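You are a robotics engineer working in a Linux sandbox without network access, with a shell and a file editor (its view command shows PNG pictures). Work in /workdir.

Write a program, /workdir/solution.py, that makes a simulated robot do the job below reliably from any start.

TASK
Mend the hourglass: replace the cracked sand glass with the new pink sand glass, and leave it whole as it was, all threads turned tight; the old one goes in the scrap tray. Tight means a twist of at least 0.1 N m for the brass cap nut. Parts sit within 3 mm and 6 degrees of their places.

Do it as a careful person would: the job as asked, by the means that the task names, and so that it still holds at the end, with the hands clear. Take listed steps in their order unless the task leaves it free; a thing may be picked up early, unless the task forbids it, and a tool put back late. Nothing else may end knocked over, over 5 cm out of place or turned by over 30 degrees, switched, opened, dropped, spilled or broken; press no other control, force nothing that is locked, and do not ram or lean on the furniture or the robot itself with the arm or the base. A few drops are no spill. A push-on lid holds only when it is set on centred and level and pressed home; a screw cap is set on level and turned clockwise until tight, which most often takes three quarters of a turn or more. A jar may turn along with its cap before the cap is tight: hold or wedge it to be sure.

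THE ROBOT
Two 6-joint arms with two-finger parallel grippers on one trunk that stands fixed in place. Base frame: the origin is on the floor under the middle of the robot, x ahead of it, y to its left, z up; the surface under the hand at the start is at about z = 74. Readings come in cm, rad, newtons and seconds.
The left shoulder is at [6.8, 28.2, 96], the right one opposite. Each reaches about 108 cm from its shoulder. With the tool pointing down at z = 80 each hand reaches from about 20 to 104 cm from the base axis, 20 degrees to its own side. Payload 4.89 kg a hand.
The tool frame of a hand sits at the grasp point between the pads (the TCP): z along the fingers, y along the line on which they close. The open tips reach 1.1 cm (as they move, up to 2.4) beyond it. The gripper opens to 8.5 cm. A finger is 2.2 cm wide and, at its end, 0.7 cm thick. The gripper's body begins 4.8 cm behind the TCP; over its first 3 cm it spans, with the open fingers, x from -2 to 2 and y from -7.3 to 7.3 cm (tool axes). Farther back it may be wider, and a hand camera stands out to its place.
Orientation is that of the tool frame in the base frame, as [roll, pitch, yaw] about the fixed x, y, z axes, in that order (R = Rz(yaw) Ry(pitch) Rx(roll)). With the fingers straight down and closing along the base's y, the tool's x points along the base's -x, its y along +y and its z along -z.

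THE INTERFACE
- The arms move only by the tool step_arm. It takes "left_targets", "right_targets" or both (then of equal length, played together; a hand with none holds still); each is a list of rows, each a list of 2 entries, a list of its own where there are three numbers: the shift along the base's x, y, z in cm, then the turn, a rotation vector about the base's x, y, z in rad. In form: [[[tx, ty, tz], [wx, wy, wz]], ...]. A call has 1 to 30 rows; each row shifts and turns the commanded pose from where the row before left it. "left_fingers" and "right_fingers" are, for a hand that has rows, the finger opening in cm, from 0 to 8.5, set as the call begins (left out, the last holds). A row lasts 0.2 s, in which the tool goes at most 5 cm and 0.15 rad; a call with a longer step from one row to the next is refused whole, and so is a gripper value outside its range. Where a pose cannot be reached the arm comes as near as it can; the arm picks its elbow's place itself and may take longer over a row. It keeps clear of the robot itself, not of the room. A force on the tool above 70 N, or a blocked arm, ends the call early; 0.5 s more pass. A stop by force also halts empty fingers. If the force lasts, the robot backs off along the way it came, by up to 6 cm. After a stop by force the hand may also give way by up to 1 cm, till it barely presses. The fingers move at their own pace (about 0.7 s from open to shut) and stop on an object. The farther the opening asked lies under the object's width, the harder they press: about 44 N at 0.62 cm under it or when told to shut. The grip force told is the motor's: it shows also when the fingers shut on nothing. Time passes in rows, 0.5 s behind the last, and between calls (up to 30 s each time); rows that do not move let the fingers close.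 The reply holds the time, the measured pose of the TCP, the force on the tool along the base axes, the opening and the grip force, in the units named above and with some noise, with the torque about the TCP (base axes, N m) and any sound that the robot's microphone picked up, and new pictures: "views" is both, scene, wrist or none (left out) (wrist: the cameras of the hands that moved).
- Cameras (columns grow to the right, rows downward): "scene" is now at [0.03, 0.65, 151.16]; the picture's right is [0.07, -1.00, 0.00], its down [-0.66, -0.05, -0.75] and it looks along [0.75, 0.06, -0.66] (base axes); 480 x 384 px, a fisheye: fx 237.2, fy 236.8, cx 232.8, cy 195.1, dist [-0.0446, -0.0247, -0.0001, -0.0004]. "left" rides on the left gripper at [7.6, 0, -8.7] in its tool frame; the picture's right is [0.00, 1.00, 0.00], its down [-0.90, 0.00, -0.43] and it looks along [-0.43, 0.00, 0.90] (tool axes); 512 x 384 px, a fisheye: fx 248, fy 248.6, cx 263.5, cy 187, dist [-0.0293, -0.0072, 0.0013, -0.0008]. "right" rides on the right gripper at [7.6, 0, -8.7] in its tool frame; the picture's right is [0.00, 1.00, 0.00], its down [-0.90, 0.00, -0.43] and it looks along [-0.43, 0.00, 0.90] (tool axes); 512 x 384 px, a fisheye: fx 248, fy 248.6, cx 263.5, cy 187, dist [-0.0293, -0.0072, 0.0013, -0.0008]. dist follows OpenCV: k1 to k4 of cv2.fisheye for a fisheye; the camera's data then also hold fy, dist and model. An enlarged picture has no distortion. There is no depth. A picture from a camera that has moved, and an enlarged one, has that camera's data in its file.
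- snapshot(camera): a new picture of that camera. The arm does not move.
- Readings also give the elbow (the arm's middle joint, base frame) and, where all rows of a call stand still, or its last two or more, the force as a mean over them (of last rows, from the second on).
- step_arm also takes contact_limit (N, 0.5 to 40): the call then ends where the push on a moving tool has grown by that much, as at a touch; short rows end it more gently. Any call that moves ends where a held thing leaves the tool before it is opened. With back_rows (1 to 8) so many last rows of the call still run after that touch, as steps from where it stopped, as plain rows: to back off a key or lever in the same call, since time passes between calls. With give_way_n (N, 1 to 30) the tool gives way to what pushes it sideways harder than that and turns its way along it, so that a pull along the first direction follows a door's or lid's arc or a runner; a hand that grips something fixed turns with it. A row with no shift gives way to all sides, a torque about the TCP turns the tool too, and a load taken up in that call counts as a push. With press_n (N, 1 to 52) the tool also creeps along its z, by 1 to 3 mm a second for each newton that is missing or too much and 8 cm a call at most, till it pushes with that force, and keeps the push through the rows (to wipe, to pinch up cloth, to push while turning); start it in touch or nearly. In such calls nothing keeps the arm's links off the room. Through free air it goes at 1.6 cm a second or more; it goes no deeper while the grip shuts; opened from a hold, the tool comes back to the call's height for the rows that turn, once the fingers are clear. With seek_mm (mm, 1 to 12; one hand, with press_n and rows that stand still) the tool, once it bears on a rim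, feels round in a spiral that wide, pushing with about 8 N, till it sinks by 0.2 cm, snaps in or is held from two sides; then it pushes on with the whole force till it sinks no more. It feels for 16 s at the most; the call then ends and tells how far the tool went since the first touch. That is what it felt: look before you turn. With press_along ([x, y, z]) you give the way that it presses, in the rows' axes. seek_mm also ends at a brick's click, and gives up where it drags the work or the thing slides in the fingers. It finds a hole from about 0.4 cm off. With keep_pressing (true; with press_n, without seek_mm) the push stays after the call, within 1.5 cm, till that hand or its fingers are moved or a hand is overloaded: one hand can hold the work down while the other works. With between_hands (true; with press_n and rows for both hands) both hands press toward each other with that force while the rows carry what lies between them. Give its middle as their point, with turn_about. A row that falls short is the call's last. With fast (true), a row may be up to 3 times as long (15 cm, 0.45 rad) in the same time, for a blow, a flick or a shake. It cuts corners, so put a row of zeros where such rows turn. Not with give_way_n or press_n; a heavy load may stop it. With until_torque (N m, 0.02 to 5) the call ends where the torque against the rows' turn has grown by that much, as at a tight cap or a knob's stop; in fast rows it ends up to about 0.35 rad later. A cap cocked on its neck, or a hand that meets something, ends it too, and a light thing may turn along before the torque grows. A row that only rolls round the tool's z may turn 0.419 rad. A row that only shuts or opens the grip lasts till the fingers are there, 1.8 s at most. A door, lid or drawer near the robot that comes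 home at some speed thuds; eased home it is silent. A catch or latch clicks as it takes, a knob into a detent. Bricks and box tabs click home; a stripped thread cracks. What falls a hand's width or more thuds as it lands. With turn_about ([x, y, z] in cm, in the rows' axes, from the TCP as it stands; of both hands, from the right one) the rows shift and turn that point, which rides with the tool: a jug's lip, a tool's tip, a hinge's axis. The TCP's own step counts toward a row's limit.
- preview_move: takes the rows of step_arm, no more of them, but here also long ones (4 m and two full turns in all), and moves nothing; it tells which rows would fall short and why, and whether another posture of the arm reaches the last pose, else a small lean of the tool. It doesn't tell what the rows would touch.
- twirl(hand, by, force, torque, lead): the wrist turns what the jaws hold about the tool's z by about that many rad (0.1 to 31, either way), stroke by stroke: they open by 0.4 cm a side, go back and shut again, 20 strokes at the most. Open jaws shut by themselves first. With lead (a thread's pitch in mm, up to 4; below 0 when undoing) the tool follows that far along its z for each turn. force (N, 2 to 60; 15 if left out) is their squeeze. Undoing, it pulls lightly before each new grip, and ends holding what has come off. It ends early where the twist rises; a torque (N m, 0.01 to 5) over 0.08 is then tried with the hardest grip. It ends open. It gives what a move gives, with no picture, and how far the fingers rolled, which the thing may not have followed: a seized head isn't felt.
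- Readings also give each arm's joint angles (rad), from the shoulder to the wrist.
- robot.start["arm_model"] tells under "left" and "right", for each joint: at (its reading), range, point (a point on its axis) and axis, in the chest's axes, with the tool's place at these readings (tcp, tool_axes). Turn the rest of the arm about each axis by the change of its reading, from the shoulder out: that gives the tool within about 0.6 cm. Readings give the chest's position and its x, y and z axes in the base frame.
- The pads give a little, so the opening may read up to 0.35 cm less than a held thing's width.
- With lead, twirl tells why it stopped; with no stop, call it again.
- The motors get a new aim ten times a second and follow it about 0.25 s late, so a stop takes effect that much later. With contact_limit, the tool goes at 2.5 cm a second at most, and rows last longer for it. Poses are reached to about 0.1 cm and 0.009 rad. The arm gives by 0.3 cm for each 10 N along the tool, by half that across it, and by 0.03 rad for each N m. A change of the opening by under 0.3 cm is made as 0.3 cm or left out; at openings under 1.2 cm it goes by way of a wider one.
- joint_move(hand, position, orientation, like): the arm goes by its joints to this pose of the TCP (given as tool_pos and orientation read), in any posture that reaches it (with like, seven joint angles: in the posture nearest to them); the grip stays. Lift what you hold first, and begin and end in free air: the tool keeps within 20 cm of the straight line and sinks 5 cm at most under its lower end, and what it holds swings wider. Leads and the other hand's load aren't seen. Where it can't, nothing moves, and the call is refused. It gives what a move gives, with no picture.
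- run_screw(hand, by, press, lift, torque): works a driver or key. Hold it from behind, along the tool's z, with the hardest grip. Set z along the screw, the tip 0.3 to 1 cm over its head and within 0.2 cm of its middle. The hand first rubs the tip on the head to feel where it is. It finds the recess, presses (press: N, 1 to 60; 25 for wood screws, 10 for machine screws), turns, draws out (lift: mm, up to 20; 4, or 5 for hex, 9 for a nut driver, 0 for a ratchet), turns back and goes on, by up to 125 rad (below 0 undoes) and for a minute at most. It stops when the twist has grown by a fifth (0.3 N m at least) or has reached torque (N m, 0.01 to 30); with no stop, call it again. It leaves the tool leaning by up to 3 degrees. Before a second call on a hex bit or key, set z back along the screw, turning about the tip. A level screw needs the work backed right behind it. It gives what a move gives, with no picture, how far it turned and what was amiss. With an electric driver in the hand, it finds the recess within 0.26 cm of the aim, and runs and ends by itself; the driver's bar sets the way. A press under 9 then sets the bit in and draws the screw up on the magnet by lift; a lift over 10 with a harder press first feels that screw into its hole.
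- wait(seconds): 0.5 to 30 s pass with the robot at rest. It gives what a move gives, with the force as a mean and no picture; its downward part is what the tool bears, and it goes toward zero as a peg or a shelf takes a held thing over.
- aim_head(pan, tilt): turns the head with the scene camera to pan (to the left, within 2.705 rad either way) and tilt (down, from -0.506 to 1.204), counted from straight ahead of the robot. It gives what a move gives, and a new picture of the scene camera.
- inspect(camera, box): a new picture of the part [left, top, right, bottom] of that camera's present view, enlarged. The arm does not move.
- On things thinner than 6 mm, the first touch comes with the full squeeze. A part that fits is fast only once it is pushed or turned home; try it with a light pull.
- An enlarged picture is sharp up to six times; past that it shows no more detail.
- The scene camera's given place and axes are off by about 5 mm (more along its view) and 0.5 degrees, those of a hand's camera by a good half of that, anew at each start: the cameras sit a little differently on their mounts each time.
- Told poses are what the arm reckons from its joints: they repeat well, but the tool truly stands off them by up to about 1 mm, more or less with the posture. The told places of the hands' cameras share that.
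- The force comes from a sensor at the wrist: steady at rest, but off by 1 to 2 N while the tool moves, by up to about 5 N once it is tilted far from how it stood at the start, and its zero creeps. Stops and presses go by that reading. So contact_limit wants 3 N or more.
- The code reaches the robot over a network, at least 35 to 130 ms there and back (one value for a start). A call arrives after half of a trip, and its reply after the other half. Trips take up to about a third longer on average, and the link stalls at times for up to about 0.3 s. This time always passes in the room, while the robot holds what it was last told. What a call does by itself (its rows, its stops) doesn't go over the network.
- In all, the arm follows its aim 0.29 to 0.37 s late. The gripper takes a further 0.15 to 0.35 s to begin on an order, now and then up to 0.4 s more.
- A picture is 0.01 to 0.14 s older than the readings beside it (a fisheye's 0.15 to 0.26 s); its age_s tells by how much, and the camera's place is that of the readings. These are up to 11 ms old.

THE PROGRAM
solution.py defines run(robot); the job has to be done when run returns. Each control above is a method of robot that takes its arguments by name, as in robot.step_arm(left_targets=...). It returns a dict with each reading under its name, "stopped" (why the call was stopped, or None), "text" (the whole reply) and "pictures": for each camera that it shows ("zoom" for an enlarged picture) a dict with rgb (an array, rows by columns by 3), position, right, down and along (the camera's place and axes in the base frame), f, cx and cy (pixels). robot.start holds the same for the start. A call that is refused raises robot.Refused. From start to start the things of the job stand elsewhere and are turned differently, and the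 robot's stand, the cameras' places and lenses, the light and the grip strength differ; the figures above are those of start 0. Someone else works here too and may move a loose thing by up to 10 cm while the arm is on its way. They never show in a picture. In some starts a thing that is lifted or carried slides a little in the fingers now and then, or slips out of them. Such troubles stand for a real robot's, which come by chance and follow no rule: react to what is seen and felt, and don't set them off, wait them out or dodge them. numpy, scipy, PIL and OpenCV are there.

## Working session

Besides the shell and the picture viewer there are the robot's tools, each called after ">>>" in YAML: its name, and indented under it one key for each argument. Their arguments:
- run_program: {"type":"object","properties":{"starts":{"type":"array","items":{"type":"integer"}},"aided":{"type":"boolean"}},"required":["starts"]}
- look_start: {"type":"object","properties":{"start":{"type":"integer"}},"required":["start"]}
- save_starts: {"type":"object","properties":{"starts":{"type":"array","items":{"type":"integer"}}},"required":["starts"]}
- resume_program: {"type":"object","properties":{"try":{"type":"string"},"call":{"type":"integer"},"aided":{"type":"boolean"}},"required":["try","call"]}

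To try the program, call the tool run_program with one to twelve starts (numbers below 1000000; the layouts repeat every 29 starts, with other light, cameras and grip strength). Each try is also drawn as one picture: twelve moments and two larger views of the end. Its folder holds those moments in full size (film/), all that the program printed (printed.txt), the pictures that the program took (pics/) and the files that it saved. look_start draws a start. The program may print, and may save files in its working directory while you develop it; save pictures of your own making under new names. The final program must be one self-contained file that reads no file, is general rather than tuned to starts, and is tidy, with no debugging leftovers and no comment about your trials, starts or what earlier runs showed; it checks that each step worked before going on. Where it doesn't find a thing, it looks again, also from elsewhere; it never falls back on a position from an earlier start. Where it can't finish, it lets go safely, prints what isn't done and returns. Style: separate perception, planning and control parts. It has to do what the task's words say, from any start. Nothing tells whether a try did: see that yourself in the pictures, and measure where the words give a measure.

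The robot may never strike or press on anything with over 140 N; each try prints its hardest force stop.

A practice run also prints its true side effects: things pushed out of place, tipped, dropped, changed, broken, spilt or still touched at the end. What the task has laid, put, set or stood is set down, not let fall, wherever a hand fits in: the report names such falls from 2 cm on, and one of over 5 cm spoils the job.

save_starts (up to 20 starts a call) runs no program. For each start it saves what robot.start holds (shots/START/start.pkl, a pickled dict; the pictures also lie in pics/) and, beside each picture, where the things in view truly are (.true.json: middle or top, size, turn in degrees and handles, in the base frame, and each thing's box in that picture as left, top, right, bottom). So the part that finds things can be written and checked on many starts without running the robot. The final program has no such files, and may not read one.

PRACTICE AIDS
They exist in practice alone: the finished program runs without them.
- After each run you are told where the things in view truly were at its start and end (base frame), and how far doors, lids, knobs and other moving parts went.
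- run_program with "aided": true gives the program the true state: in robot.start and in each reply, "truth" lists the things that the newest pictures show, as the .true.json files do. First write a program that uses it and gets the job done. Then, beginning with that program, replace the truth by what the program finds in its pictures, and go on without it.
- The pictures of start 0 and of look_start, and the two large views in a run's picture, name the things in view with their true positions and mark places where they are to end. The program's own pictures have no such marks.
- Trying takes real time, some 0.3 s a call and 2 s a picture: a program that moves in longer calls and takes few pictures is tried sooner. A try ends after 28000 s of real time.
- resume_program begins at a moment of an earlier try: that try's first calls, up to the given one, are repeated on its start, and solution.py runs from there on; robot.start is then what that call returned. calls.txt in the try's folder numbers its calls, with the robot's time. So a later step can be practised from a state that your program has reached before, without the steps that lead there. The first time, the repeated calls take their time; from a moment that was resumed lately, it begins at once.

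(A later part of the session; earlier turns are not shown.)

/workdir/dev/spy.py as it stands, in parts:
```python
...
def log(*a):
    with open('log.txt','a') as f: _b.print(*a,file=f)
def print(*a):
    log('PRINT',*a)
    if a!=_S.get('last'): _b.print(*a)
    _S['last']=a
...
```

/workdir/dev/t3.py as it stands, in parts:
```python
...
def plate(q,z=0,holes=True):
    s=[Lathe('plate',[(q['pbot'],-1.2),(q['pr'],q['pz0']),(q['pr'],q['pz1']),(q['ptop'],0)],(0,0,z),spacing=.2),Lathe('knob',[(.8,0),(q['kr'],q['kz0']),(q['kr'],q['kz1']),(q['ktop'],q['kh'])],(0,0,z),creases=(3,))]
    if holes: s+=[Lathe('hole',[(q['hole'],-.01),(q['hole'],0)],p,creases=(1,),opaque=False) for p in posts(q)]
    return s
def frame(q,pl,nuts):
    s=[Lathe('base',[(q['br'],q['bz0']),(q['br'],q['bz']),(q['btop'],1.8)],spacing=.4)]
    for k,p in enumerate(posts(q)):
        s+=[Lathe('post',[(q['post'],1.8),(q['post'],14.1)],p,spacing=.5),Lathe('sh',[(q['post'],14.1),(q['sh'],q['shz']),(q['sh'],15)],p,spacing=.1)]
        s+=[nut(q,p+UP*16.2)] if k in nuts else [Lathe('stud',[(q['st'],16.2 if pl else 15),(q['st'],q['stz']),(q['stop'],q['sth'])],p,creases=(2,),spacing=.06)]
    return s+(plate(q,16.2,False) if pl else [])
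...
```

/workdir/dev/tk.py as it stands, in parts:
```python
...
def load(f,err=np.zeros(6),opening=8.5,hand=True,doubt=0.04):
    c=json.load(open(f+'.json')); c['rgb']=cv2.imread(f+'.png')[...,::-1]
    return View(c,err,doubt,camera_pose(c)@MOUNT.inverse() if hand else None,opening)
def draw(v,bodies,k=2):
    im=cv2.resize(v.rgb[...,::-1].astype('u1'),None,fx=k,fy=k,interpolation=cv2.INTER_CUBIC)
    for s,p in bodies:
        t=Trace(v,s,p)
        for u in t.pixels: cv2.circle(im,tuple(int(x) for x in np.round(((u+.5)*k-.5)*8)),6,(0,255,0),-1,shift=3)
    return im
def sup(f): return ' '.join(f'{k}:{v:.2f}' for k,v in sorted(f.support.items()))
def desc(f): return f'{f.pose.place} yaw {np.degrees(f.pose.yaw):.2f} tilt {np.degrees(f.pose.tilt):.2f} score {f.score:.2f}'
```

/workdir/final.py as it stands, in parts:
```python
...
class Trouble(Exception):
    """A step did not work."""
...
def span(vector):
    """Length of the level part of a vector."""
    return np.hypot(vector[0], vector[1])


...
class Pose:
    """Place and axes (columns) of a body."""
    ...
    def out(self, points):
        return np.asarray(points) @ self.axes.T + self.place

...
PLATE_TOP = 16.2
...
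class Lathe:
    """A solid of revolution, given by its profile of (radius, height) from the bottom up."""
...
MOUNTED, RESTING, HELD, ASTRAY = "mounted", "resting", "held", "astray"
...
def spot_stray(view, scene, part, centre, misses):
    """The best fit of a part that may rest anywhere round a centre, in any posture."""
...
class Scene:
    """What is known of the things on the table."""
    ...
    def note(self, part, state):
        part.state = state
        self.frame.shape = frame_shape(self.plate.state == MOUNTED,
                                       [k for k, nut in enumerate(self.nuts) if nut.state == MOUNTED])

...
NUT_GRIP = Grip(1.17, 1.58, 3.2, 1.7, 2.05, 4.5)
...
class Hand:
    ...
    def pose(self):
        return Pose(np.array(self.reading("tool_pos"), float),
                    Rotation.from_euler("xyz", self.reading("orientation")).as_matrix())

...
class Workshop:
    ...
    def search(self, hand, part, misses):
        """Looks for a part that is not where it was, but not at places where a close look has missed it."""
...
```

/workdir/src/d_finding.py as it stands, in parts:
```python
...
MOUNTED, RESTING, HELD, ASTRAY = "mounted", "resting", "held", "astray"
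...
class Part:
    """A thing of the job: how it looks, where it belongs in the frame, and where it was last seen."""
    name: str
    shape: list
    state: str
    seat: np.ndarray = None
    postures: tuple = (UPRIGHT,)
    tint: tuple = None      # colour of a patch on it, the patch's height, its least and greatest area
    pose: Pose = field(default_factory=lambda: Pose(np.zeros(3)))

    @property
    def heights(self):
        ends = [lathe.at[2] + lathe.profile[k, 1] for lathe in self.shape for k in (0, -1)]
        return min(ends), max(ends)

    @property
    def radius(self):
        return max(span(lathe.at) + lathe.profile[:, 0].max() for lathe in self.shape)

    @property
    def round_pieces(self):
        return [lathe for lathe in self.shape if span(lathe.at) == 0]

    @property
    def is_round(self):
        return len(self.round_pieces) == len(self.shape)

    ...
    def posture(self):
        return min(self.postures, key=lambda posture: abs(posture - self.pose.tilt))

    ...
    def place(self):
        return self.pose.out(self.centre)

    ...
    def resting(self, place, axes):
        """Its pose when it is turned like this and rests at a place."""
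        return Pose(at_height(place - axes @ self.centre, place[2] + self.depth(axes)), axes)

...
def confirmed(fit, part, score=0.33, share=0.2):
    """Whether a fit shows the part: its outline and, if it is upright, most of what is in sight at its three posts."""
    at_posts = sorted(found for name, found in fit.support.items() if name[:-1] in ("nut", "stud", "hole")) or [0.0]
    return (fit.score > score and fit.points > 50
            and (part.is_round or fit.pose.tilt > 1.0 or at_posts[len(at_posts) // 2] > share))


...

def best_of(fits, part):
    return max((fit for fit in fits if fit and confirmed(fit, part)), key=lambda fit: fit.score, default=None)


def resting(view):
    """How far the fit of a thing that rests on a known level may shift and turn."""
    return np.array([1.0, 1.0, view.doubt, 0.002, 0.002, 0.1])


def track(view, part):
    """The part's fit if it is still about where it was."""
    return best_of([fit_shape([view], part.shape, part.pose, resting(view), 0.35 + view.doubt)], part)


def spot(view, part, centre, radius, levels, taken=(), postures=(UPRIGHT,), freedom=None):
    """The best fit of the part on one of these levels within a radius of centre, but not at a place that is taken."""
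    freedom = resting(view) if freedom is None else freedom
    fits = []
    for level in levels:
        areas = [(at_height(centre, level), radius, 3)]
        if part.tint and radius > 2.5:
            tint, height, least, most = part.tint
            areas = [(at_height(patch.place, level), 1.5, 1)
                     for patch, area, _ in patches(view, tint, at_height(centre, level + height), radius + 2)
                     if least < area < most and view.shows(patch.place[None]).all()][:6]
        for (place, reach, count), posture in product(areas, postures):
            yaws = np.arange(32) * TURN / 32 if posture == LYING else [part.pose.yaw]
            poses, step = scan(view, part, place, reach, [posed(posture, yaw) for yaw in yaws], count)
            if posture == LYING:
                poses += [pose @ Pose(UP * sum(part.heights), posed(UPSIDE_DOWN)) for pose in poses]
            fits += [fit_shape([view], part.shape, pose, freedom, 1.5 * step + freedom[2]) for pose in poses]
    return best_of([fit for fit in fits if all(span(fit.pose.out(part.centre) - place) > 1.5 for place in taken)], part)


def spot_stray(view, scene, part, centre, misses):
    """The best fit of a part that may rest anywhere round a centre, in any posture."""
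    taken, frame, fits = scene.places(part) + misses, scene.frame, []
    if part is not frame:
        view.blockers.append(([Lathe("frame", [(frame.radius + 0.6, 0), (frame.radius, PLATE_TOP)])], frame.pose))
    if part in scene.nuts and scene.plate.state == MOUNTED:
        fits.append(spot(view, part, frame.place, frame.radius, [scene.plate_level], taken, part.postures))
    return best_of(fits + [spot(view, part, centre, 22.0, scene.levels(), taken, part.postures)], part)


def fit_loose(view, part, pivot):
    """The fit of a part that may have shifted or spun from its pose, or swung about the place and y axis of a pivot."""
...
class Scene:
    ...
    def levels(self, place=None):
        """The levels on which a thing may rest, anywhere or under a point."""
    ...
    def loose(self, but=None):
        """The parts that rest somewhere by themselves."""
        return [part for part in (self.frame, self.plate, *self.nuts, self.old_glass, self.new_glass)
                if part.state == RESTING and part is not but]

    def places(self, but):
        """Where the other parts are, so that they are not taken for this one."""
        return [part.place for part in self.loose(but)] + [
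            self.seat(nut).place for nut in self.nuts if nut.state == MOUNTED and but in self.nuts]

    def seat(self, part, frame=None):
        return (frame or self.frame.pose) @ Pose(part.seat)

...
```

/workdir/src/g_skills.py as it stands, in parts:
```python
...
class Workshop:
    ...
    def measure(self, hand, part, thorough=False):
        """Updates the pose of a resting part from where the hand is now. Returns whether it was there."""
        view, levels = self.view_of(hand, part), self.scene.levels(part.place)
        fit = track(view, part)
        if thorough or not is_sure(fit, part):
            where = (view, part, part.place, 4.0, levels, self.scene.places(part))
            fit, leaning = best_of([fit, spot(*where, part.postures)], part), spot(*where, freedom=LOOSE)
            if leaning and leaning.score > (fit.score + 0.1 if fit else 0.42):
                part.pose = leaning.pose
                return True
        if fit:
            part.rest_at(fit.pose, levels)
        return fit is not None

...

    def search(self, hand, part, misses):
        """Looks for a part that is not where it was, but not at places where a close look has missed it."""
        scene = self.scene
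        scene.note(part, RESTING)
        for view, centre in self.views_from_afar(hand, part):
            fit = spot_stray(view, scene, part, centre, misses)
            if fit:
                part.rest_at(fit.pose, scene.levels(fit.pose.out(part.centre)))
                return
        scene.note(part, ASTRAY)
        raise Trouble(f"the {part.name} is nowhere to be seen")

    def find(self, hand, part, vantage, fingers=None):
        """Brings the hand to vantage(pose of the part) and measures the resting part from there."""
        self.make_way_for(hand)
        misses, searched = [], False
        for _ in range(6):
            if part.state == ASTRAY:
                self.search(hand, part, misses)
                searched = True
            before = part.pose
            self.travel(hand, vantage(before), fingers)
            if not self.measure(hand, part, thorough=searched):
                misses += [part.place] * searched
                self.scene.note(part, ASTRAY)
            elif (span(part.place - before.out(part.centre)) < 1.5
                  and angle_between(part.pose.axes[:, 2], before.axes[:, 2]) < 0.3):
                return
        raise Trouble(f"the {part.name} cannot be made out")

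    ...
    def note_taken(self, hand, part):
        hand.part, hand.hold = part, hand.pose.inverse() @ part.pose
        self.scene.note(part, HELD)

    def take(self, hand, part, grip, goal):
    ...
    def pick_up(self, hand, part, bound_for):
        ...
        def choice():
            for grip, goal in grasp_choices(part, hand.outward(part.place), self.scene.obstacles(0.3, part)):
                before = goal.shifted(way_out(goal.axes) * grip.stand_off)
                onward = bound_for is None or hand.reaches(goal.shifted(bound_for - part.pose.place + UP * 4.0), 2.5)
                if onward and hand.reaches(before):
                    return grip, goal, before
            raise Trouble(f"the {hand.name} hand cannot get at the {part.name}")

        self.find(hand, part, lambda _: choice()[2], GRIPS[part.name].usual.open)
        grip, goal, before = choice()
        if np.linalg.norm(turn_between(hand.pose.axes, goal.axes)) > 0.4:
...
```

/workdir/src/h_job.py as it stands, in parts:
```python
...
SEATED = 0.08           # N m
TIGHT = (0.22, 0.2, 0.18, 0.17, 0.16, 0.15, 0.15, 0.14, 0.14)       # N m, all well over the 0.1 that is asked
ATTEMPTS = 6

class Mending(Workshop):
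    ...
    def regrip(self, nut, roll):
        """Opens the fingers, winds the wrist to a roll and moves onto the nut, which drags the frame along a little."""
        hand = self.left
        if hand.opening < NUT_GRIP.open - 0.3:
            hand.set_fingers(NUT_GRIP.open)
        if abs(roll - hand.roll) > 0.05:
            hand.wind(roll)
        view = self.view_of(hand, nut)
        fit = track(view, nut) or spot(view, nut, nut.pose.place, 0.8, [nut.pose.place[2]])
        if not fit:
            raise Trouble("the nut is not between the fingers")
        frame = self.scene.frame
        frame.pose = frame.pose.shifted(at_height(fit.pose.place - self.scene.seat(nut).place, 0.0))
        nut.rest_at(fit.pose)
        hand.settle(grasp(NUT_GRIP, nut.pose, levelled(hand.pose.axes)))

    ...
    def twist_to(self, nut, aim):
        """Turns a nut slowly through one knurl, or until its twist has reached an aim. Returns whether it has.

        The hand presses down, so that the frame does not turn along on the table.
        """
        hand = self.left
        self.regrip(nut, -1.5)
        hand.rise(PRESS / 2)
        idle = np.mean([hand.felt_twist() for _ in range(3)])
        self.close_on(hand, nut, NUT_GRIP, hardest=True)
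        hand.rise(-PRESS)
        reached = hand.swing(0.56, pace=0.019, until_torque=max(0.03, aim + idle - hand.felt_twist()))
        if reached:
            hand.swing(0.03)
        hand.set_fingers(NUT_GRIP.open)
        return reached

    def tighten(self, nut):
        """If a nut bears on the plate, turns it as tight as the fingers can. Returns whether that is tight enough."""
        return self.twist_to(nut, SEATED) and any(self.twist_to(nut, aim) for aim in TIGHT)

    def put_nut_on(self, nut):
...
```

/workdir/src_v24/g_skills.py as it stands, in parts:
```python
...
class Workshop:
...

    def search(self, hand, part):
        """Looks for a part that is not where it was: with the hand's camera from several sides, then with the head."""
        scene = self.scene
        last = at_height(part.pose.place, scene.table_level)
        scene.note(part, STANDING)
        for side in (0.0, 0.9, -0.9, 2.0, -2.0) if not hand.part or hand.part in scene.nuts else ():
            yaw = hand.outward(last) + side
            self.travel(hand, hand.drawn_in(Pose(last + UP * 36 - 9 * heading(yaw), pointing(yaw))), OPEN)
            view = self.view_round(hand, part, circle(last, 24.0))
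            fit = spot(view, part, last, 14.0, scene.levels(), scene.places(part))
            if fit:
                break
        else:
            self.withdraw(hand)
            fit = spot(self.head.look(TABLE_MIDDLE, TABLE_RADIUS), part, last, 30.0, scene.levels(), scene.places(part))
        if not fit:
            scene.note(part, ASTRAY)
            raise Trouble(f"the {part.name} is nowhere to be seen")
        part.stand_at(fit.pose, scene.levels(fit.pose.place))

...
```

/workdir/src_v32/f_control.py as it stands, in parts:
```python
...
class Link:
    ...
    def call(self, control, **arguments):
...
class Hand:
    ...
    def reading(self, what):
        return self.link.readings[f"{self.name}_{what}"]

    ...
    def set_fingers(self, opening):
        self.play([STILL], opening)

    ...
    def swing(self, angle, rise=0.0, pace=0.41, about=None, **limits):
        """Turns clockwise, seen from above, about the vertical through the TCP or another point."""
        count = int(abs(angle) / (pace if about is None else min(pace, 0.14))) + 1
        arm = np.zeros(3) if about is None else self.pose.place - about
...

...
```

```bash
cd /workdir && cp -r src src_v41 && cat dev/p2.py; cat dev/tk.py; ls runs | tail -8; grep -n -E "PRINT|TB" runs/041_start107/log.txt | head; grep -n "TWIST" runs/041_start106/log.txt | head -40
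```

```text
exec(open('/workdir/dev/tk.py').read())
import pickle
d=pickle.load(open('runs/025_start12/state_11.pkl','rb')); e=d['hands']['left'][0]
sc=Scene(d['level']); sc.frame.pose=Pose(*d['parts'][0][1])
for n in sc.nuts: sc.note(n,ASTRAY)
sc.note(sc.plate,ASTRAY); P=sc.plate; F=sc.frame.pose
def hooked(frame):
    for post,side in product(POSTS,np.arange(-6,7)*0.25):
        axes=posed(1.36,frame.yaw+bearing(post)+side)
        yield Pose(frame.out(post+UP*STUD_TOP)-axes@[-2.0,0,-1.6],axes)
ims=[]
for k in (539,):
    v=load(f"runs/032_start12/pics/{k}_zoom",e); sc.table=None; f=spot_stray(v,sc,P,np.array([60,-5,74.]),[]); print(f and (desc(f),f.points,sup(f)))
for k in ():
    v=load(f'runs/032_start12/pics/{k}_zoom',e); t=time.time()
    fits=sorted((fit_shape([v],P.round_pieces,p,LOOSE,0.8) for p in hooked(F)),key=lambda f:-f.score*(f.points>50))
    for f in fits[:4]: print(k,desc(f),f.points,np.degrees(bearing(f.pose.axes[:,2])).round(),sup(f))
    print(time.time()-t); f=fits[0]; a=f.pose.axes[:,2]
    print('stud in plate axes',[Pose(f.pose.place,posed(f.pose.tilt,bearing(a))).into(F.out(p+UP*STUD_TOP)) for p in POSTS][2])
    cv2.imwrite(f'/tmp/a{k}.png',draw(v,[(P.shape,f.pose)],1))
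import json,glob,sys,time,re
for _f in sorted(glob.glob('/workdir/src/[a-d]_*.py')): exec(open(_f).read())
np.set_printoptions(precision=3,suppress=True,linewidth=200)
MOUNT=Pose(np.array([7.6,0,-8.7]),np.array([[0,1,0],[-0.9026,0,-0.4305],[-0.4305,0,0.9026]]).T)
def load(f,err=np.zeros(6),opening=8.5,hand=True,doubt=0.04):
    c=json.load(open(f+'.json')); c['rgb']=cv2.imread(f+'.png')[...,::-1]
    return View(c,err,doubt,camera_pose(c)@MOUNT.inverse() if hand else None,opening)
def draw(v,bodies,k=2):
    im=cv2.resize(v.rgb[...,::-1].astype('u1'),None,fx=k,fy=k,interpolation=cv2.INTER_CUBIC)
    for s,p in bodies:
        t=Trace(v,s,p)
        for u in t.pixels: cv2.circle(im,tuple(int(x) for x in np.round(((u+.5)*k-.5)*8)),6,(0,255,0),-1,shift=3)
    return im
def sup(f): return ' '.join(f'{k}:{v:.2f}' for k,v in sorted(f.support.items()))
def desc(f): return f'{f.pose.place} yaw {np.degrees(f.pose.yaw):.2f} tilt {np.degrees(f.pose.tilt):.2f} score {f.score:.2f}'
039_start12
040_start12
041_start101
041_start102
041_start103
041_start104
041_start106
041_start107
576:TB check_grip < play < go < cross < travel < find < insert < put_plate_on < st
577:PRINT Trouble in 'put the end plate on': the end plate has left the fingers.
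705:TB choice < <lambda> < find < pick_up < fetch < take_out < put_plate_on < st
706:PRINT Trouble in 'put the end plate on': the right hand cannot get at the end plate.
708:TB choice < <lambda> < find < pick_up < fetch < take_out < put_plate_on < st
709:PRINT Trouble in 'put the end plate on': the right hand cannot get at the end plate.
711:TB choice < <lambda> < find < pick_up < fetch < take_out < put_plate_on < st
712:PRINT Trouble in 'put the end plate on': the right hand cannot get at the end plate.
714:TB choice < <lambda> < find < pick_up < fetch < take_out < put_plate_on < st
715:PRINT Trouble in 'put the end plate on': the right hand cannot get at the end plate.
650:   TWIST 0.08 False
697:   TWIST 0.08 True
706:   TWIST 0.22 False
718:   TWIST 0.2 False
730:   TWIST 0.18 False
740:   TWIST 0.17 False
751:   TWIST 0.16 False
761:   TWIST 0.15 False
773:   TWIST 0.15 False
783:   TWIST 0.14 False
793:   TWIST 0.14 False
811:   TWIST 0.08 True
822:   TWIST 0.22 False
832:   TWIST 0.2 False
843:   TWIST 0.18 False
853:   TWIST 0.17 False
865:   TWIST 0.16 False
876:   TWIST 0.15 False
887:   TWIST 0.15 True
984:   TWIST 0.08 False
1009:   TWIST 0.08 True
1019:   TWIST 0.22 True
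1225:   TWIST 0.08 False
1251:   TWIST 0.08 True
1260:   TWIST 0.22 False
1270:   TWIST 0.2 False
1282:   TWIST 0.18 True
```

```bash
cd /workdir && sed -n '570,720p' runs/041_start107/log.txt | cut -c1-210 | grep -v "FIT" | head -60; echo; sed -n '570,720p' runs/041_start107/log.txt | grep FIT | awk '{for(i=1;i<=NF;i++) if($i ~ /^s=/){split($i,a,"="); if(a[2]>0.4) print}}' | cut -c1-220 | head -30; ls runs/041_start107/pics | tail -12; ls runs/041_start107
```

```text
[439] pick_up.rise.go r t=788.0 p=[60.99, -13.45, 80.08] tilt=[ 1. -1.] q6=-0.216 F=[-0.5, 0.3, -1.9] Mz=0.0 w=2.07 g=21.9  
[441] view_round.look.enlarge ZOOM {'camera': 'right', 'box': [119, 65, 399, 345]}
   HOLD end plate shift [0.03 0.03 0.  ] turn [-0.18  0.44 -0.15] at [-0.02  0.03  1.72]
[442] travel.cross.go r t=791.2 p=[60.99, -13.47, 90.71] tilt=[ 3. -0.] q6=-0.216 F=[-0.1, -0.1, -1.0] Mz=0.02 w=1.44 g=0.1 STOP stopped in row 6 (right hand): the held thing left the tool; the commanded pose i
TB check_grip < play < go < cross < travel < find < insert < put_plate_on < st
PRINT Trouble in 'put the end plate on': the end plate has left the fingers.
[443] free_fingers.set_fingers r t=792.5 p=[60.99, -13.47, 90.72] tilt=[ 3. -0.] q6=-0.216 F=[0.0, -0.3, -1.2] Mz=0.0 w=3.63 g=0.1  
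== STEP put the end plate on 792.5
[444] travel.cross.go r t=793.9 p=[60.97, -13.47, 99.02] tilt=[ 3. -0.] q6=-0.216 F=[0.0, -0.2, -0.9] Mz=0.0 w=3.63 g=0.0  
[445] travel.cross.go r t=795.7 p=[58.25, 6.34, 99.77] tilt=[ 3. -2.] q6=0.56 F=[0.0, 0.2, -1.0] Mz=0.01 w=8.5 g=0.0  
[447] view_round.look.enlarge ZOOM {'camera': 'right', 'box': [140, 71, 383, 314]}
[448] travel.cross.go r t=803.2 p=[52.95, -17.61, 110.04] tilt=[-3.  0.] q6=-0.257 F=[0.2, 0.4, -0.9] Mz=0.02 w=8.5 g=0.0  
[450] view_round.look.enlarge ZOOM {'camera': 'right', 'box': [140, 26, 386, 272]}
TB choice < <lambda> < find < pick_up < fetch < take_out < put_plate_on < st
PRINT Trouble in 'put the end plate on': the right hand cannot get at the end plate.
== STEP put the end plate on 803.2
TB choice < <lambda> < find < pick_up < fetch < take_out < put_plate_on < st
PRINT Trouble in 'put the end plate on': the right hand cannot get at the end plate.
== STEP put the end plate on 803.2
TB choice < <lambda> < find < pick_up < fetch < take_out < put_plate_on < st
PRINT Trouble in 'put the end plate on': the right hand cannot get at the end plate.
== STEP put the end plate on 803.2
TB choice < <lambda> < find < pick_up < fetch < take_out < put_plate_on < st
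PRINT Trouble in 'put the end plate on': the right hand cannot get at the end plate.
== STEP put the end plate on 803.2
TB choice < <lambda> < find < pick_up < fetch < take_out < put_plate_on < st
PRINT Trouble in 'put the end plate on': the right hand cannot get at the end plate.
STATE 12 let go safely call 450
== STEP let go safely 803.2

   FIT plate [ 61.03 -13.41  77.57] yaw 4.1 tilt 0.4 d=[-0.01  0.02  0.01] s=0.58 err= w=2.07 hole1:0.60 hole2:0.55 knob:0.41 plate:0.67
   FIT plate [ 61.03 -13.41  77.58] yaw 4.1 tilt 0.4 d=[-0.01  0.02  0.02] s=0.57 err= w=2.07 hole1:0.60 hole2:0.54 knob:0.41 plate:0.67
   FIT plate [ 62.03 -12.79  75.94] yaw 6.8 tilt 0.0 d=[0.15 0.2  0.  ] s=0.70 err= w=8.5 hole0:0.79 hole1:0.69 hole2:0.62 knob:0.62 plate:0.75
   FIT plate [60.16  4.03 80.02] yaw -0.1 tilt 90.0 d=[0.05 0.01 0.  ] s=0.74 err= w=8.5 plate:0.74
   FIT plate [60.15  4.93 80.02] yaw 178.3 tilt 90.0 d=[0.04 0.61 0.  ] s=0.71 err= w=8.5 plate:0.71
   FIT plate [60.71  5.06 75.64] yaw -172.9 tilt 180.0 d=[0.15 0.01 0.  ] s=0.71 err= w=8.5 plate:0.71
   FIT plate [ 61.8  -12.95  76.63] yaw 6.8 tilt 0.0 d=[-0.08  0.04 -0.01] s=0.59 err= w=8.5 hole0:0.61 hole1:0.66 hole2:0.62 knob:0.62 plate:0.54
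   FIT plate [60.73  5.09 76.64] yaw 16.1 tilt 0.0 d=[0.17 0.04 0.  ] s=0.71 err= w=8.5 plate:0.71
   FIT plate [60.01  3.54 80.72] yaw 180.0 tilt 90.0 d=[-0.1  -0.04 -0.  ] s=0.72 err= w=8.5 plate:0.72
   FIT plate [59.99  4.45 80.72] yaw -1.6 tilt 90.0 d=[-0.12  0.56  0.  ] s=0.67 err= w=8.5 plate:0.67
   FIT plate [60.54  4.75 76.34] yaw -160.9 tilt 180.0 d=[-0.02 -0.3  -0.  ] s=0.74 err= w=8.5 plate:0.74
466_zoom.json
466_zoom.png
469_zoom.json
469_zoom.png
476_zoom.json
476_zoom.png
483_zoom.json
483_zoom.png
490_zoom.json
490_zoom.png
493_zoom.json
493_zoom.png
calls.txt
film
film.png
log.txt
pics
printed.txt
solution.py
state_01.pkl
state_02.pkl
state_03.pkl
state_04.pkl
state_05.pkl
state_06.pkl
state_07.pkl
state_08.pkl
state_09.pkl
state_10.pkl
state_11.pkl
state_12.pkl
```

```bash
cd /workdir && sed -n '686,762p' runs/041_start106/log.txt | grep -v -E "FIT|ZOOM" | sed -e 's/tilt=\[[^]]*\]//' | cut -c1-200
```

```text
[572] twist_to.regrip.set_fingers l t=986.5 p=[68.52, 6.37, 92.9]  q6=2.66 F=[-0.5, -1.1, -0.4] Mz=0.02 w=3.19 g=0.1  
[573] twist_to.regrip.wind l t=987.8 p=[68.52, 6.36, 92.9]  q6=1.497 F=[-0.6, -0.7, -0.5] Mz=0.02 w=3.19 g=0.0  
[576] regrip.settle.go l t=990.1 p=[68.56, 6.17, 92.94]  q6=1.504 F=[0.1, -0.7, -0.2] Mz=0.01 w=3.19 g=0.1  
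[577] twist_to.rise.go l t=991.1 p=[68.55, 6.17, 93.12]  q6=1.504 F=[-0.5, -0.7, -0.8] Mz=-0.01 w=3.19 g=0.1  
[581] twist_to.close_on.set_fingers l t=995.7 p=[68.58, 6.16, 93.13]  q6=1.504 F=[0.3, -0.5, -0.9] Mz=-0.01 w=2.09 g=21.9  
[582] twist_to.rise.go l t=996.7 p=[68.58, 6.16, 93.13]  q6=1.504 F=[-1.3, 0.4, 7.3] Mz=-0.02 w=2.09 g=22.0  
[584] tt.twist_to.swing l t=1004.2 p=[68.58, 6.19, 92.89]  q6=1.201 F=[-0.6, -1.1, -0.1] Mz=-0.03 w=2.05 g=22.1 STOP stopped in row 18 (left hand): the torque grew by the amount asked; the commanded p
[585] tt.twist_to.swing l t=1005.2 p=[68.58, 6.19, 92.89]  q6=1.178 F=[-0.6, -0.9, -0.2] Mz=0.09 w=2.05 g=22.1  
[586] tt.twist_to.set_fingers l t=1006.8 p=[68.58, 6.19, 92.89]  q6=1.176 F=[-0.4, -1.0, 0.2] Mz=0.01 w=3.23 g=0.0  
   TWIST 0.08 True
[587] twist_to.regrip.wind l t=1007.7 p=[68.58, 6.2, 92.89]  q6=1.496 F=[-0.2, -0.9, -0.2] Mz=0.02 w=3.23 g=0.0  
[590] twist_to.rise.go l t=1010.0 p=[68.59, 6.2, 93.11]  q6=1.494 F=[0.2, -0.6, -0.8] Mz=0.01 w=3.23 g=0.1  
[594] twist_to.close_on.set_fingers l t=1014.6 p=[68.62, 6.19, 93.11]  q6=1.494 F=[1.4, -1.1, 0.0] Mz=0.01 w=2.09 g=21.9  
[595] twist_to.rise.go l t=1015.6 p=[68.62, 6.19, 93.11]  q6=1.494 F=[-0.7, 0.2, 7.8] Mz=0.0 w=2.09 g=21.7  
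[597] tt.twist_to.swing l t=1024.7 p=[68.59, 6.22, 92.83]  q6=0.941 F=[-1.5, -0.6, 3.8] Mz=0.18 w=2.05 g=22.0  
[598] tt.twist_to.set_fingers l t=1026.1 p=[68.59, 6.19, 92.65]  q6=0.939 F=[-0.3, -1.1, 0.3] Mz=0.01 w=3.23 g=0.1  
   TWIST 0.22 False
[599] twist_to.regrip.wind l t=1027.3 p=[68.6, 6.19, 92.67]  q6=1.499 F=[-0.5, -0.7, -0.4] Mz=0.03 w=3.23 g=0.0  
[602] regrip.settle.go l t=1029.6 p=[68.62, 6.23, 92.87]  q6=1.496 F=[-0.3, -0.9, -0.5] Mz=0.0 w=3.23 g=0.0  
[603] regrip.settle.go l t=1030.6 p=[68.6, 6.1, 92.88]  q6=1.497 F=[-0.2, -0.9, -0.7] Mz=-0.01 w=3.23 g=0.1  
[604] regrip.settle.go l t=1031.5 p=[68.6, 6.19, 92.89]  q6=1.496 F=[-0.1, -1.0, -0.3] Mz=0.0 w=3.23 g=0.2  
[605] twist_to.rise.go l t=1032.5 p=[68.61, 6.22, 93.15]  q6=1.496 F=[-0.3, -0.8, -0.5] Mz=0.01 w=3.23 g=0.1  
[609] twist_to.close_on.set_fingers l t=1037.2 p=[68.64, 6.22, 93.16]  q6=1.497 F=[1.6, -0.8, -0.1] Mz=0.03 w=2.09 g=21.2  
[610] twist_to.rise.go l t=1038.2 p=[68.63, 6.22, 93.16]  q6=1.497 F=[1.4, -0.4, 8.9] Mz=0.02 w=2.09 g=21.2  
[612] tt.twist_to.swing l t=1047.2 p=[68.58, 6.18, 92.82]  q6=0.946 F=[-1.1, -0.1, 2.9] Mz=0.14 w=2.01 g=22.0  
[613] tt.twist_to.set_fingers l t=1048.6 p=[68.57, 6.19, 92.7]  q6=0.937 F=[-0.6, -0.7, -0.3] Mz=0.01 w=3.23 g=0.0  
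   TWIST 0.2 False
[614] twist_to.regrip.wind l t=1049.8 p=[68.57, 6.19, 92.72]  q6=1.506 F=[-0.5, -0.2, -0.5] Mz=0.04 w=3.23 g=0.1  
[617] regrip.settle.go l t=1052.0 p=[68.56, 6.2, 92.9]  q6=1.504 F=[-0.5, -0.6, -0.1] Mz=0.01 w=3.23 g=0.0  
[618] regrip.settle.go l t=1053.0 p=[68.66, 6.06, 92.89]  q6=1.503 F=[-0.4, -0.4, -0.3] Mz=0.02 w=3.23 g=0.0  
[619] regrip.settle.go l t=1054.0 p=[68.58, 6.17, 92.91]  q6=1.504 F=[-0.4, -0.8, -0.2] Mz=0.0 w=3.23 g=0.0  
[620] twist_to.rise.go l t=1054.9 p=[68.61, 6.17, 93.09]  q6=1.504 F=[-0.5, -0.6, -0.6] Mz=0.01 w=3.23 g=0.1  
[624] twist_to.close_on.set_fingers l t=1059.8 p=[68.62, 6.16, 93.09]  q6=1.504 F=[-0.4, -0.4, -0.1] Mz=0.0 w=2.09 g=21.6  
[625] twist_to.rise.go l t=1060.7 p=[68.62, 6.16, 93.09]  q6=1.504 F=[-2.0, 0.2, 7.6] Mz=0.01 w=2.09 g=21.7  
[627] tt.twist_to.swing l t=1071.8 p=[68.58, 6.15, 92.77]  q6=0.948 F=[-0.2, -0.2, 2.1] Mz=0.11 w=2.01 g=22.1  
[628] tt.twist_to.set_fingers l t=1073.2 p=[68.57, 6.19, 92.67]  q6=0.939 F=[-0.6, -0.4, -0.1] Mz=0.01 w=3.23 g=0.0  
   TWIST 0.18 False
[629] twist_to.regrip.wind l t=1074.3 p=[68.59, 6.19, 92.69]  q6=1.501 F=[-0.2, -0.7, -0.3] Mz=0.01 w=3.23 g=0.0  
[632] regrip.settle.go l t=1076.6 p=[68.58, 6.09, 92.88]  q6=1.499 F=[-0.5, -0.3, -0.3] Mz=-0.01 w=3.23 g=0.1  
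[633] twist_to.rise.go l t=1077.6 p=[68.58, 6.1, 93.09]  q6=1.499 F=[0.0, -0.5, -0.5] Mz=0.0 w=3.23 g=0.2  
[637] twist_to.close_on.set_fingers l t=1082.4 p=[68.59, 6.1, 93.09]  q6=1.497 F=[-0.3, -0.3, -0.1] Mz=0.0 w=2.09 g=21.4  
[638] twist_to.rise.go l t=1083.4 p=[68.59, 6.1, 93.09]  q6=1.499 F=[-1.8, 0.4, 7.9] Mz=0.02 w=2.09 g=21.9  
[640] tt.twist_to.swing l t=1094.9 p=[68.55, 6.11, 92.77]  q6=0.951 F=[-1.2, -0.2, 2.6] Mz=0.14 w=2.05 g=22.2  
[641] tt.twist_to.set_fingers l t=1096.5 p=[68.56, 6.13, 92.66]  q6=0.941 F=[-0.6, -0.7, 0.2] Mz=0.01 w=3.23 g=0.1  
   TWIST 0.17 False
[642] twist_to.regrip.wind l t=1097.7 p=[68.57, 6.13, 92.67]  q6=1.503 F=[0.1, -0.9, -0.2] Mz=0.04 w=3.23 g=0.0  
[645] regrip.settle.go l t=1099.9 p=[68.65, 6.01, 92.87]  q6=1.503 F=[-0.2, -0.7, -0.6] Mz=0.0 w=3.23 g=0.0  
[646] regrip.settle.go l t=1100.9 p=[68.66, 6.1, 92.87]  q6=1.501 F=[-0.3, -0.2, -0.6] Mz=0.01 w=3.23 g=0.0  
[647] twist_to.rise.go l t=1101.8 p=[68.66, 6.1, 93.15]  q6=1.501 F=[-0.8, -0.3, -0.3] Mz=0.0 w=3.23 g=0.0  
[651] twist_to.close_on.set_fingers l t=1106.7 p=[68.66, 6.1, 93.17]  q6=1.501 F=[-1.5, -0.2, -0.4] Mz=0.01 w=2.09 g=22.0  
[652] twist_to.rise.go l t=1107.7 p=[68.66, 6.1, 93.16]  q6=1.501 F=[-3.0, 0.6, 9.2] Mz=0.01 w=2.09 g=21.8  
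[654] tt.twist_to.swing l t=1118.4 p=[68.68, 6.15, 92.82]  q6=0.942 F=[-1.2, -0.2, 2.4] Mz=0.12 w=2.05 g=22.0  
[655] tt.twist_to.set_fingers l t=1119.7 p=[68.65, 6.17, 92.68]  q6=0.942 F=[-0.9, -0.3, -0.5] Mz=0.02 w=3.23 g=0.2  
   TWIST 0.16 False
[656] twist_to.regrip.wind l t=1120.9 p=[68.66, 6.17, 92.69]  q6=1.494 F=[-0.6, -0.3, -0.3] Mz=0.03 w=3.23 g=0.1  
[659] regrip.settle.go l t=1123.1 p=[68.72, 6.06, 92.86]  q6=1.497 F=[-0.7, -0.6, -0.4] Mz=0.01 w=3.23 g=0.0  
[660] twist_to.rise.go l t=1124.3 p=[68.7, 6.1, 93.1]  q6=1.497 F=[-0.2, -0.6, -0.4] Mz=0.02 w=3.23 g=0.0  
[664] twist_to.close_on.set_fingers l t=1129.1 p=[68.67, 6.11, 93.11]  q6=1.497 F=[-2.5, 0.6, -0.2] Mz=0.03 w=2.09 g=21.7  
[665] twist_to.rise.go l t=1130.1 p=[68.67, 6.11, 93.11]  q6=1.497 F=[-3.0, 0.5, 7.1] Mz=0.04 w=2.09 g=21.8  
[667] tt.twist_to.swing l t=1138.3 p=[68.69, 6.11, 92.77]  q6=0.942 F=[-1.1, 0.4, 2.7] Mz=0.07 w=2.05 g=22.1  
[668] tt.twist_to.set_fingers l t=1139.7 p=[68.69, 6.13, 92.69]  q6=0.942 F=[-0.5, -0.2, 0.1] Mz=0.0 w=3.23 g=0.1  
   TWIST 0.15 False
[669] twist_to.regrip.wind l t=1141.0 p=[68.73, 6.12, 92.71]  q6=1.497 F=[-0.2, -0.8, -0.2] Mz=0.0 w=3.23 g=0.1  
```

```bash
cd /workdir && for r in runs/041_start10* runs/02[2-5]_start*; do echo -n "$r: "; grep "FIT nut" $r/log.txt | grep -E "w=3\.[12]" | grep -o " s=[0-9.]*" | cut -d= -f2 | python -c "
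import sys,numpy as np
a=np.array([float(x) for x in sys.stdin]); print(len(a), np.percentile(a,[0,5,10,25,50,75,100]).round(2) if len(a) else '')"; done; grep -n -B12 -A3 "not between" runs/041_start101/log.txt | cut -c1-200 | head -60
```

```text
runs/041_start101: 110 [0.15 0.23 0.32 0.42 0.51 0.56 0.75]
runs/041_start102: 100 [0.19 0.43 0.45 0.5  0.54 0.59 0.72]
runs/041_start103: 96 [0.11 0.41 0.44 0.48 0.55 0.59 0.73]
runs/041_start104: 97 [0.16 0.33 0.43 0.49 0.54 0.58 0.75]
runs/041_start106: 133 [0.01 0.19 0.38 0.45 0.53 0.59 0.7 ]
runs/041_start107: 57 [0.15 0.44 0.45 0.49 0.53 0.57 0.72]
runs/022_start9: 0 
runs/023_start9: 0 
runs/024_start10: 98 [0.12 0.4  0.47 0.51 0.56 0.59 0.7 ]
runs/024_start12: 134 [0.01 0.18 0.19 0.2  0.44 0.57 0.73]
runs/024_start13: 99 [0.17 0.21 0.42 0.48 0.54 0.58 0.74]
runs/025_start12: 96 [0.18 0.44 0.51 0.53 0.57 0.61 0.75]
218-   FIT nut [62.03 13.7  90.19] yaw 7.2 tilt 0.0 d=[-0. -0. -0.] s=0.53 err= w=3.18 nut:0.53
219-   FIT nut [62.03 13.7  90.19] yaw 7.2 tilt 0.0 d=[-0.08 -0.   -0.  ] s=0.53 err= w=3.18 nut:0.53
220-   FIT nut [62.03 13.7  90.19] yaw 7.2 tilt 0.0 d=[ 0.08  0.02 -0.  ] s=0.53 err= w=3.18 nut:0.53
221-   FIT nut [62.01 13.74 90.21] yaw 7.2 tilt 0.0 d=[0.02 0.01 0.02] s=0.32 err= w=3.18 nut:0.32
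222-   FIT nut [62.01 13.74 90.21] yaw 7.2 tilt 0.0 d=[0.1  0.01 0.02] s=0.32 err= w=3.18 nut:0.32
223-   FIT nut [62.01 13.74 90.21] yaw 7.2 tilt 0.0 d=[-0.07  0.01  0.02] s=0.33 err= w=3.18 nut:0.33
224-[157] view_round.look.enlarge ZOOM {'camera': 'left', 'box': [217, 188, 307, 278]}
225-   FIT nut [62.   13.73 90.21] yaw 7.2 tilt 0.0 d=[0.01 0.03 0.02] s=0.30 err= w=3.18 nut:0.30
226-   FIT nut [62.   13.73 90.21] yaw 7.2 tilt 0.0 d=[0.01 0.01 0.02] s=0.30 err= w=3.18 nut:0.30
227-   FIT nut [62.   13.73 90.21] yaw 7.2 tilt 0.0 d=[0.09 0.01 0.02] s=0.30 err= w=3.18 nut:0.30
228-   FIT nut [62.   13.73 90.21] yaw 7.2 tilt 0.0 d=[-0.07  0.01  0.02] s=0.30 err= w=3.18 nut:0.30
229-TB regrip < unscrew < take_nut_off < st
230:PRINT Trouble in 'take nut 2 off': the nut is not between the fingers.
231-[158] free_fingers.set_fingers l t=314.4 p=[62.0, 13.74, 92.92] tilt=[-2. -2.] q6=-2.793 F=[0.2, 0.8, -0.1] Mz=0.02 w=3.6 g=0.0  
232-== STEP take nut 2 off 314.4
233-[159] travel.cross.go l t=315.3 p=[61.98, 13.73, 95.89] tilt=[ 0. -2.] q6=-2.793 F=[-0.4, 1.6, -0.3] Mz=0.01 w=3.6 g=0.0  grep: runs/022_start9/log.txt: No such file or directory
grep: runs/023_start9/log.txt: No such file or directory
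```

```bash
cd /workdir && cat > /tmp/nh.py <<'E'
import glob,re
for f in sorted(glob.glob('runs/0[2-4]*_start*/log.txt')):
    L=open(f).read().split('\n'); out=[]
    for i,l in enumerate(L):
        if 'NUTHEIGHT' in l:
            s=[float(re.search(r' s=([0-9.]+)',x).group(1)) for x in L[i-3:i] if 'FIT nut' in x]
            v=l.split()[-1]
            out.append(f"{max(s) if s else 0:.2f}"+('-' if v=='None' else ''))
    if out: print(f.split('/')[1],' '.join(out))
E
python /tmp/nh.py; grep -n "inspect" runs/041_start101/calls.txt | sed -n '30,45p' | cut -c1-150
```

```text
021_start10 0.60 0.68 0.63 0.57 0.63 0.05-
021_start11 0.58 0.68 0.66 0.56 0.68 0.65
021_start6 0.57 0.71 0.61
021_start7 0.60 0.68 0.61 0.60 0.69 0.62
021_start8 0.57 0.67 0.66 0.53 0.67 0.61
021_start9 0.58 0.67 0.64 0.59 0.64 0.63
024_start10 0.59 0.68 0.65 0.53 0.65 0.67
024_start12 0.58 0.66 0.60 0.60 0.02-
024_start13 0.57 0.65 0.61 0.61 0.61 0.65
025_start12 0.59 0.66 0.64 0.57 0.68 0.66
041_start101 0.56 0.68 0.65 0.60 0.54 0.63 0.66
041_start102 0.62 0.67 0.65 0.59 0.68 0.69
041_start103 0.55 0.66 0.63 0.56 0.63 0.61
041_start104 0.57 0.68 0.60 0.58 0.63 0.63
041_start106 0.58 0.62 0.63 0.57 0.70 0.03- 0.66
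041_start107 0.58 0.70 0.62
148:148 291.4 s inspect
149:149 303.4 s inspect
153:153 308.2 s inspect
156:156 311.9 s inspect
157:157 312.6 s inspect
162:162 321.6 s inspect
163:163 321.9 s inspect
167:167 326.7 s inspect
170:170 330.2 s inspect
171:171 331.0 s inspect
179:179 345.8 s inspect
187:187 358.8 s inspect
194:194 370.9 s inspect
201:201 383.1 s inspect
208:208 395.2 s inspect
215:215 407.1 s inspect
```

```bash
cd /workdir && cat > dev/p3.py <<'E'
exec(open('/workdir/dev/tk.py').read())
import pickle
d=pickle.load(open('runs/041_start107/state_11.pkl','rb')); e=d['hands']['right'][0]
sc=Scene(d['level']); sc.frame.pose=Pose(*d['parts'][0][1]); print(sc.frame.pose.place)
for n in sc.nuts: sc.note(n,ASTRAY)
sc.note(sc.plate,ASTRAY); sc.note(sc.new_glass,MOUNTED); P=sc.plate
_f=fit_shape
def fit_shape(*a,**k):
    f=_f(*a,**k)
    if f.score>0.3: print('   ',desc(f),f.points)
    return f
v=load("runs/041_start107/pics/493_zoom",e); f=spot_stray(v,sc,P,np.array([61,-13.5,74.]),[]); print(f and (desc(f),f.points,sup(f)))
cv2.imwrite('/tmp/a.png',draw(v,[(P.shape,f.pose)],1))
E
python dev/p3.py
```

```text
[61.293  6.259 74.04 ]
    [ 62.028 -12.789  75.94 ] yaw 6.77 tilt 0.00 score 0.70 459
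    [60.185  4.193 80.02 ] yaw -11.08 tilt 90.00 score 0.76 39
    [60.05   3.331 80.019] yaw 170.37 tilt 90.00 score 0.73 34
    [60.615  5.363 75.64 ] yaw -168.00 tilt 180.00 score 0.57 72
    [64.532  6.42  75.64 ] yaw -138.00 tilt 180.00 score 0.30 58
    [ 61.795 -12.948  76.632] yaw 6.75 tilt 0.01 score 0.59 458
    [60.613  5.404 76.64 ] yaw 0.00 tilt 0.00 score 0.58 70
    [60.032  3.711 80.72 ] yaw 168.82 tilt 90.00 score 0.59 55
    [59.923  2.886 80.719] yaw -9.31 tilt 90.00 score 0.40 78
    [60.533  4.744 76.34 ] yaw -141.00 tilt 180.00 score 0.71 90
    [64.147  5.436 76.339] yaw -165.00 tilt 180.00 score 0.33 67
('[60.533  4.744 76.34 ] yaw -141.00 tilt 180.00 score 0.71', 90, 'plate:0.71')
```

View /tmp/a.png

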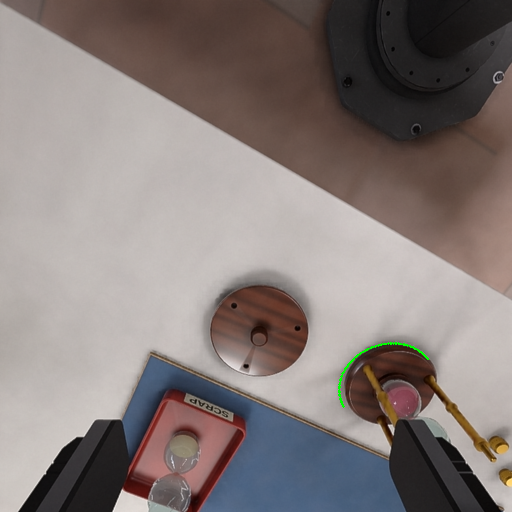

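```bash
cd /workdir && python - <<'E'
import re
def sub(f,a,b,n=1):
    s=open(f).read(); assert s.count(a)==n,(f,a,s.count(a)); open(f,'w').write(s.replace(a,b))
D='src/d_finding.py'; G='src/g_skills.py'; H='src/h_job.py'
sub(D,'''    pose: Pose = field(default_factory=lambda: Pose(np.zeros(3)))

    @property
    def heights''','''    pose: Pose = field(default_factory=lambda: Pose(np.zeros(3)))
    misses: list = field(default_factory=list)      # places where it seemed to be, but could not be had

    @property
    def heights''')
sub(D,'''def best_of(fits, part):
    return max((fit for fit in fits if fit and confirmed(fit, part)), key=lambda fit: fit.score, default=None)
''','''def best_of(fits, part, score=0.33):
    """The best fit that shows the part, or None. One that rests on few edges counts for less."""
    return max((fit for fit in fits if fit and confirmed(fit, part, score)),
               key=lambda fit: fit.score * min(fit.points / 150, 1.0) ** 0.5, default=None)
''')
sub(D,'''def track(view, part):
    """The part's fit if it is still about where it was."""
    return best_of([fit_shape([view], part.shape, part.pose, resting(view), 0.35 + view.doubt)], part)
''','''def track(view, part, score=0.33):
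    """The part's fit if it is still about where it was."""
    return best_of([fit_shape([view], part.shape, part.pose, resting(view), 0.35 + view.doubt)], part, score)
''')
sub(D,'''    """The best fit of the part on one of these levels within a radius of centre, but not at a place that is taken."""''',
      '''    """The best fit of the part on one of these levels within a radius of centre, but outside the taken discs."""''')
sub(D,'''    return best_of([fit for fit in fits if all(span(fit.pose.out(part.centre) - place) > 1.5 for place in taken)], part)


def spot_stray(view, scene, part, centre, misses):
    """The best fit of a part that may rest anywhere round a centre, in any posture."""
    taken, frame, fits = scene.places(part) + misses, scene.frame, []
    if part is not frame:
        view.blockers.append(([Lathe("frame", [(frame.radius + 0.6, 0), (frame.radius, PLATE_TOP)])], frame.pose))
    if part in scene.nuts and scene.plate.state == MOUNTED:
        fits.append(spot(view, part, frame.place, frame.radius, [scene.plate_level], taken, part.postures))
    return best_of(fits + [spot(view, part, centre, 22.0, scene.levels(), taken, part.postures)], part)
''','''    return best_of([fit for fit in fits
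                    if all(span(fit.pose.out(part.centre) - middle) > size for middle, size in taken)], part)


def spot_stray(view, scene, part, centre):
    """The best fit of a part that may rest anywhere round a centre, in any posture."""
    taken, frame, fits = scene.taken(part) + [(place, 2.0) for place in part.misses], scene.frame, []
    if part is not frame:
        view.blockers.append(([Lathe("frame", [(frame.radius + 0.6, 0), (frame.radius, PLATE_TOP)])], frame.pose))
        if part in scene.nuts and scene.plate.state == MOUNTED:
            fits.append(spot(view, part, frame.place, frame.radius, [scene.plate_level], taken, part.postures))
        taken.append((frame.place, frame.radius))
    return best_of(fits + [spot(view, part, centre, 22.0, scene.levels(), taken, part.postures)], part)
''')
sub(D,'''    def places(self, but):
        """Where the other parts are, so that they are not taken for this one."""
        return [part.place for part in self.loose(but)] + [
            self.seat(nut).place for nut in self.nuts if nut.state == MOUNTED and but in self.nuts]
''','''    def taken(self, but):
        """Discs round the other parts, so that they are not mistaken for this one."""
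        seats = [self.seat(nut).place for nut in self.nuts if nut.state == MOUNTED and but in self.nuts]
        return [(place, 1.5) for place in seats + [part.place for part in self.loose(but)]]
''')
sub(G,"self.scene.places(part))","self.scene.taken(part))")
sub(G,'''    def search(self, hand, part, misses):
        """Looks for a part that is not where it was, but not at places where a close look has missed it."""''','''    def search(self, hand, part):
        """Looks for a part that is not where it was."""''')
sub(G,"spot_stray(view, scene, part, centre, misses)","spot_stray(view, scene, part, centre)")
sub(G,'''        scene.note(part, ASTRAY)
        raise Trouble(f"the {part.name} is nowhere to be seen")
''','''        scene.note(part, ASTRAY)
        part.misses.clear()
        raise Trouble(f"the {part.name} is nowhere to be seen")
''')
sub(G,'''        misses, searched = [], False
        for _ in range(6):
            if part.state == ASTRAY:
                self.search(hand, part, misses)''','''        searched = False
        for _ in range(6):
            if part.state == ASTRAY:
                self.search(hand, part)''')
sub(G,"                misses += [part.place] * searched\n","                part.misses += [part.place] * searched\n")
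sub(G,'''        self.scene.note(part, HELD)
''','''        part.misses.clear()
        self.scene.note(part, HELD)
''')
sub(G,'''                    return grip, goal, before
            raise Trouble(f"the {hand.name} hand cannot get at the {part.name}")
''','''                    return grip, goal, before
            part.misses.append(part.place)
            self.scene.note(part, ASTRAY)
            raise Trouble(f"the {hand.name} hand cannot get at the {part.name}")
''')
sub(H,'''        fit = track(view, nut) or spot(view, nut, nut.pose.place, 0.8, [nut.pose.place[2]])
''','''        fit = track(view, nut) or spot(view, nut, nut.pose.place, 0.8, [nut.pose.place[2]]) or track(view, nut, FAINT)
''')
sub(H,'''TIGHT = (0.22, 0.2, 0.18, 0.17, 0.16, 0.15, 0.15, 0.14, 0.14)       # N m, all well over the 0.1 that is asked
''','''TIGHT = (0.22, 0.2, 0.18, 0.17, 0.16, 0.15, 0.14, 0.14, 0.13, 0.13)     # N m, all well over the 0.1 that is asked
FAINT = 0.2             # a fit that will do for a nut in the shade of the fingers
''')
sub(H,'''        """Turns a nut slowly through one knurl, or until its twist has reached an aim. Returns whether it has.
''','''        """Turns a nut slowly through one knurl, or until its twist has reached an aim. Returns the twist reached.
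''')
sub(H,'''        idle = np.mean([hand.felt_twist() for _ in range(3)])
''','''        idle = hand.felt_twist(3)
''')
sub(H,'''        reached = hand.swing(0.56, pace=0.019, until_torque=max(0.03, aim + idle - hand.felt_twist()))
        if reached:
            hand.swing(0.03)
        hand.set_fingers(NUT_GRIP.open)
        return reached
''','''        if hand.swing(0.56, pace=0.019, until_torque=max(0.03, aim + idle - hand.felt_twist(1))):
            hand.swing(0.03)
            reached = aim
        else:
            reached = hand.felt_twist(3) - idle
        hand.set_fingers(NUT_GRIP.open)
        return reached
''')
sub(H,'''        return self.twist_to(nut, SEATED) and any(self.twist_to(nut, aim) for aim in TIGHT)
''','''        best = self.twist_to(nut, SEATED)
        for aim in TIGHT if best >= SEATED else ():
            if best < aim:
                best = max(best, self.twist_to(nut, aim))
        return best >= min(TIGHT)
''')
F='src/f_control.py'
sub(F,'''    @property
    def twist(self):
        """Torque with which the fingers, at rest, turn something clockwise."""
        return self.reading("moment")[2]

    def felt_twist(self):
        self.link.call("wait", seconds=0.5)
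        return self.twist
''','''    def felt_twist(self, count):
        """Mean of some readings of the torque with which the fingers, at rest, turn something clockwise."""
        return np.mean([self.link.call("wait", seconds=0.5)[f"{self.name}_moment"][2] for _ in range(count)])
''')
E
grep -n "\.twist\b" src/* dev/sc*.py; sed -i 's/,\[\]); print(f and/); print(f and/' dev/p2.py dev/p3.py; python dev/p3.py | tail -1; python dev/p2.py
```

```text
('[ 62.028 -12.789  75.94 ] yaw 6.77 tilt 0.00 score 0.70', 459, 'hole0:0.79 hole1:0.70 hole2:0.61 knob:0.62 plate:0.75')
('[67.128 -5.348 75.631] yaw -156.00 tilt 180.00 score 0.42', 54, 'plate:0.42')
```

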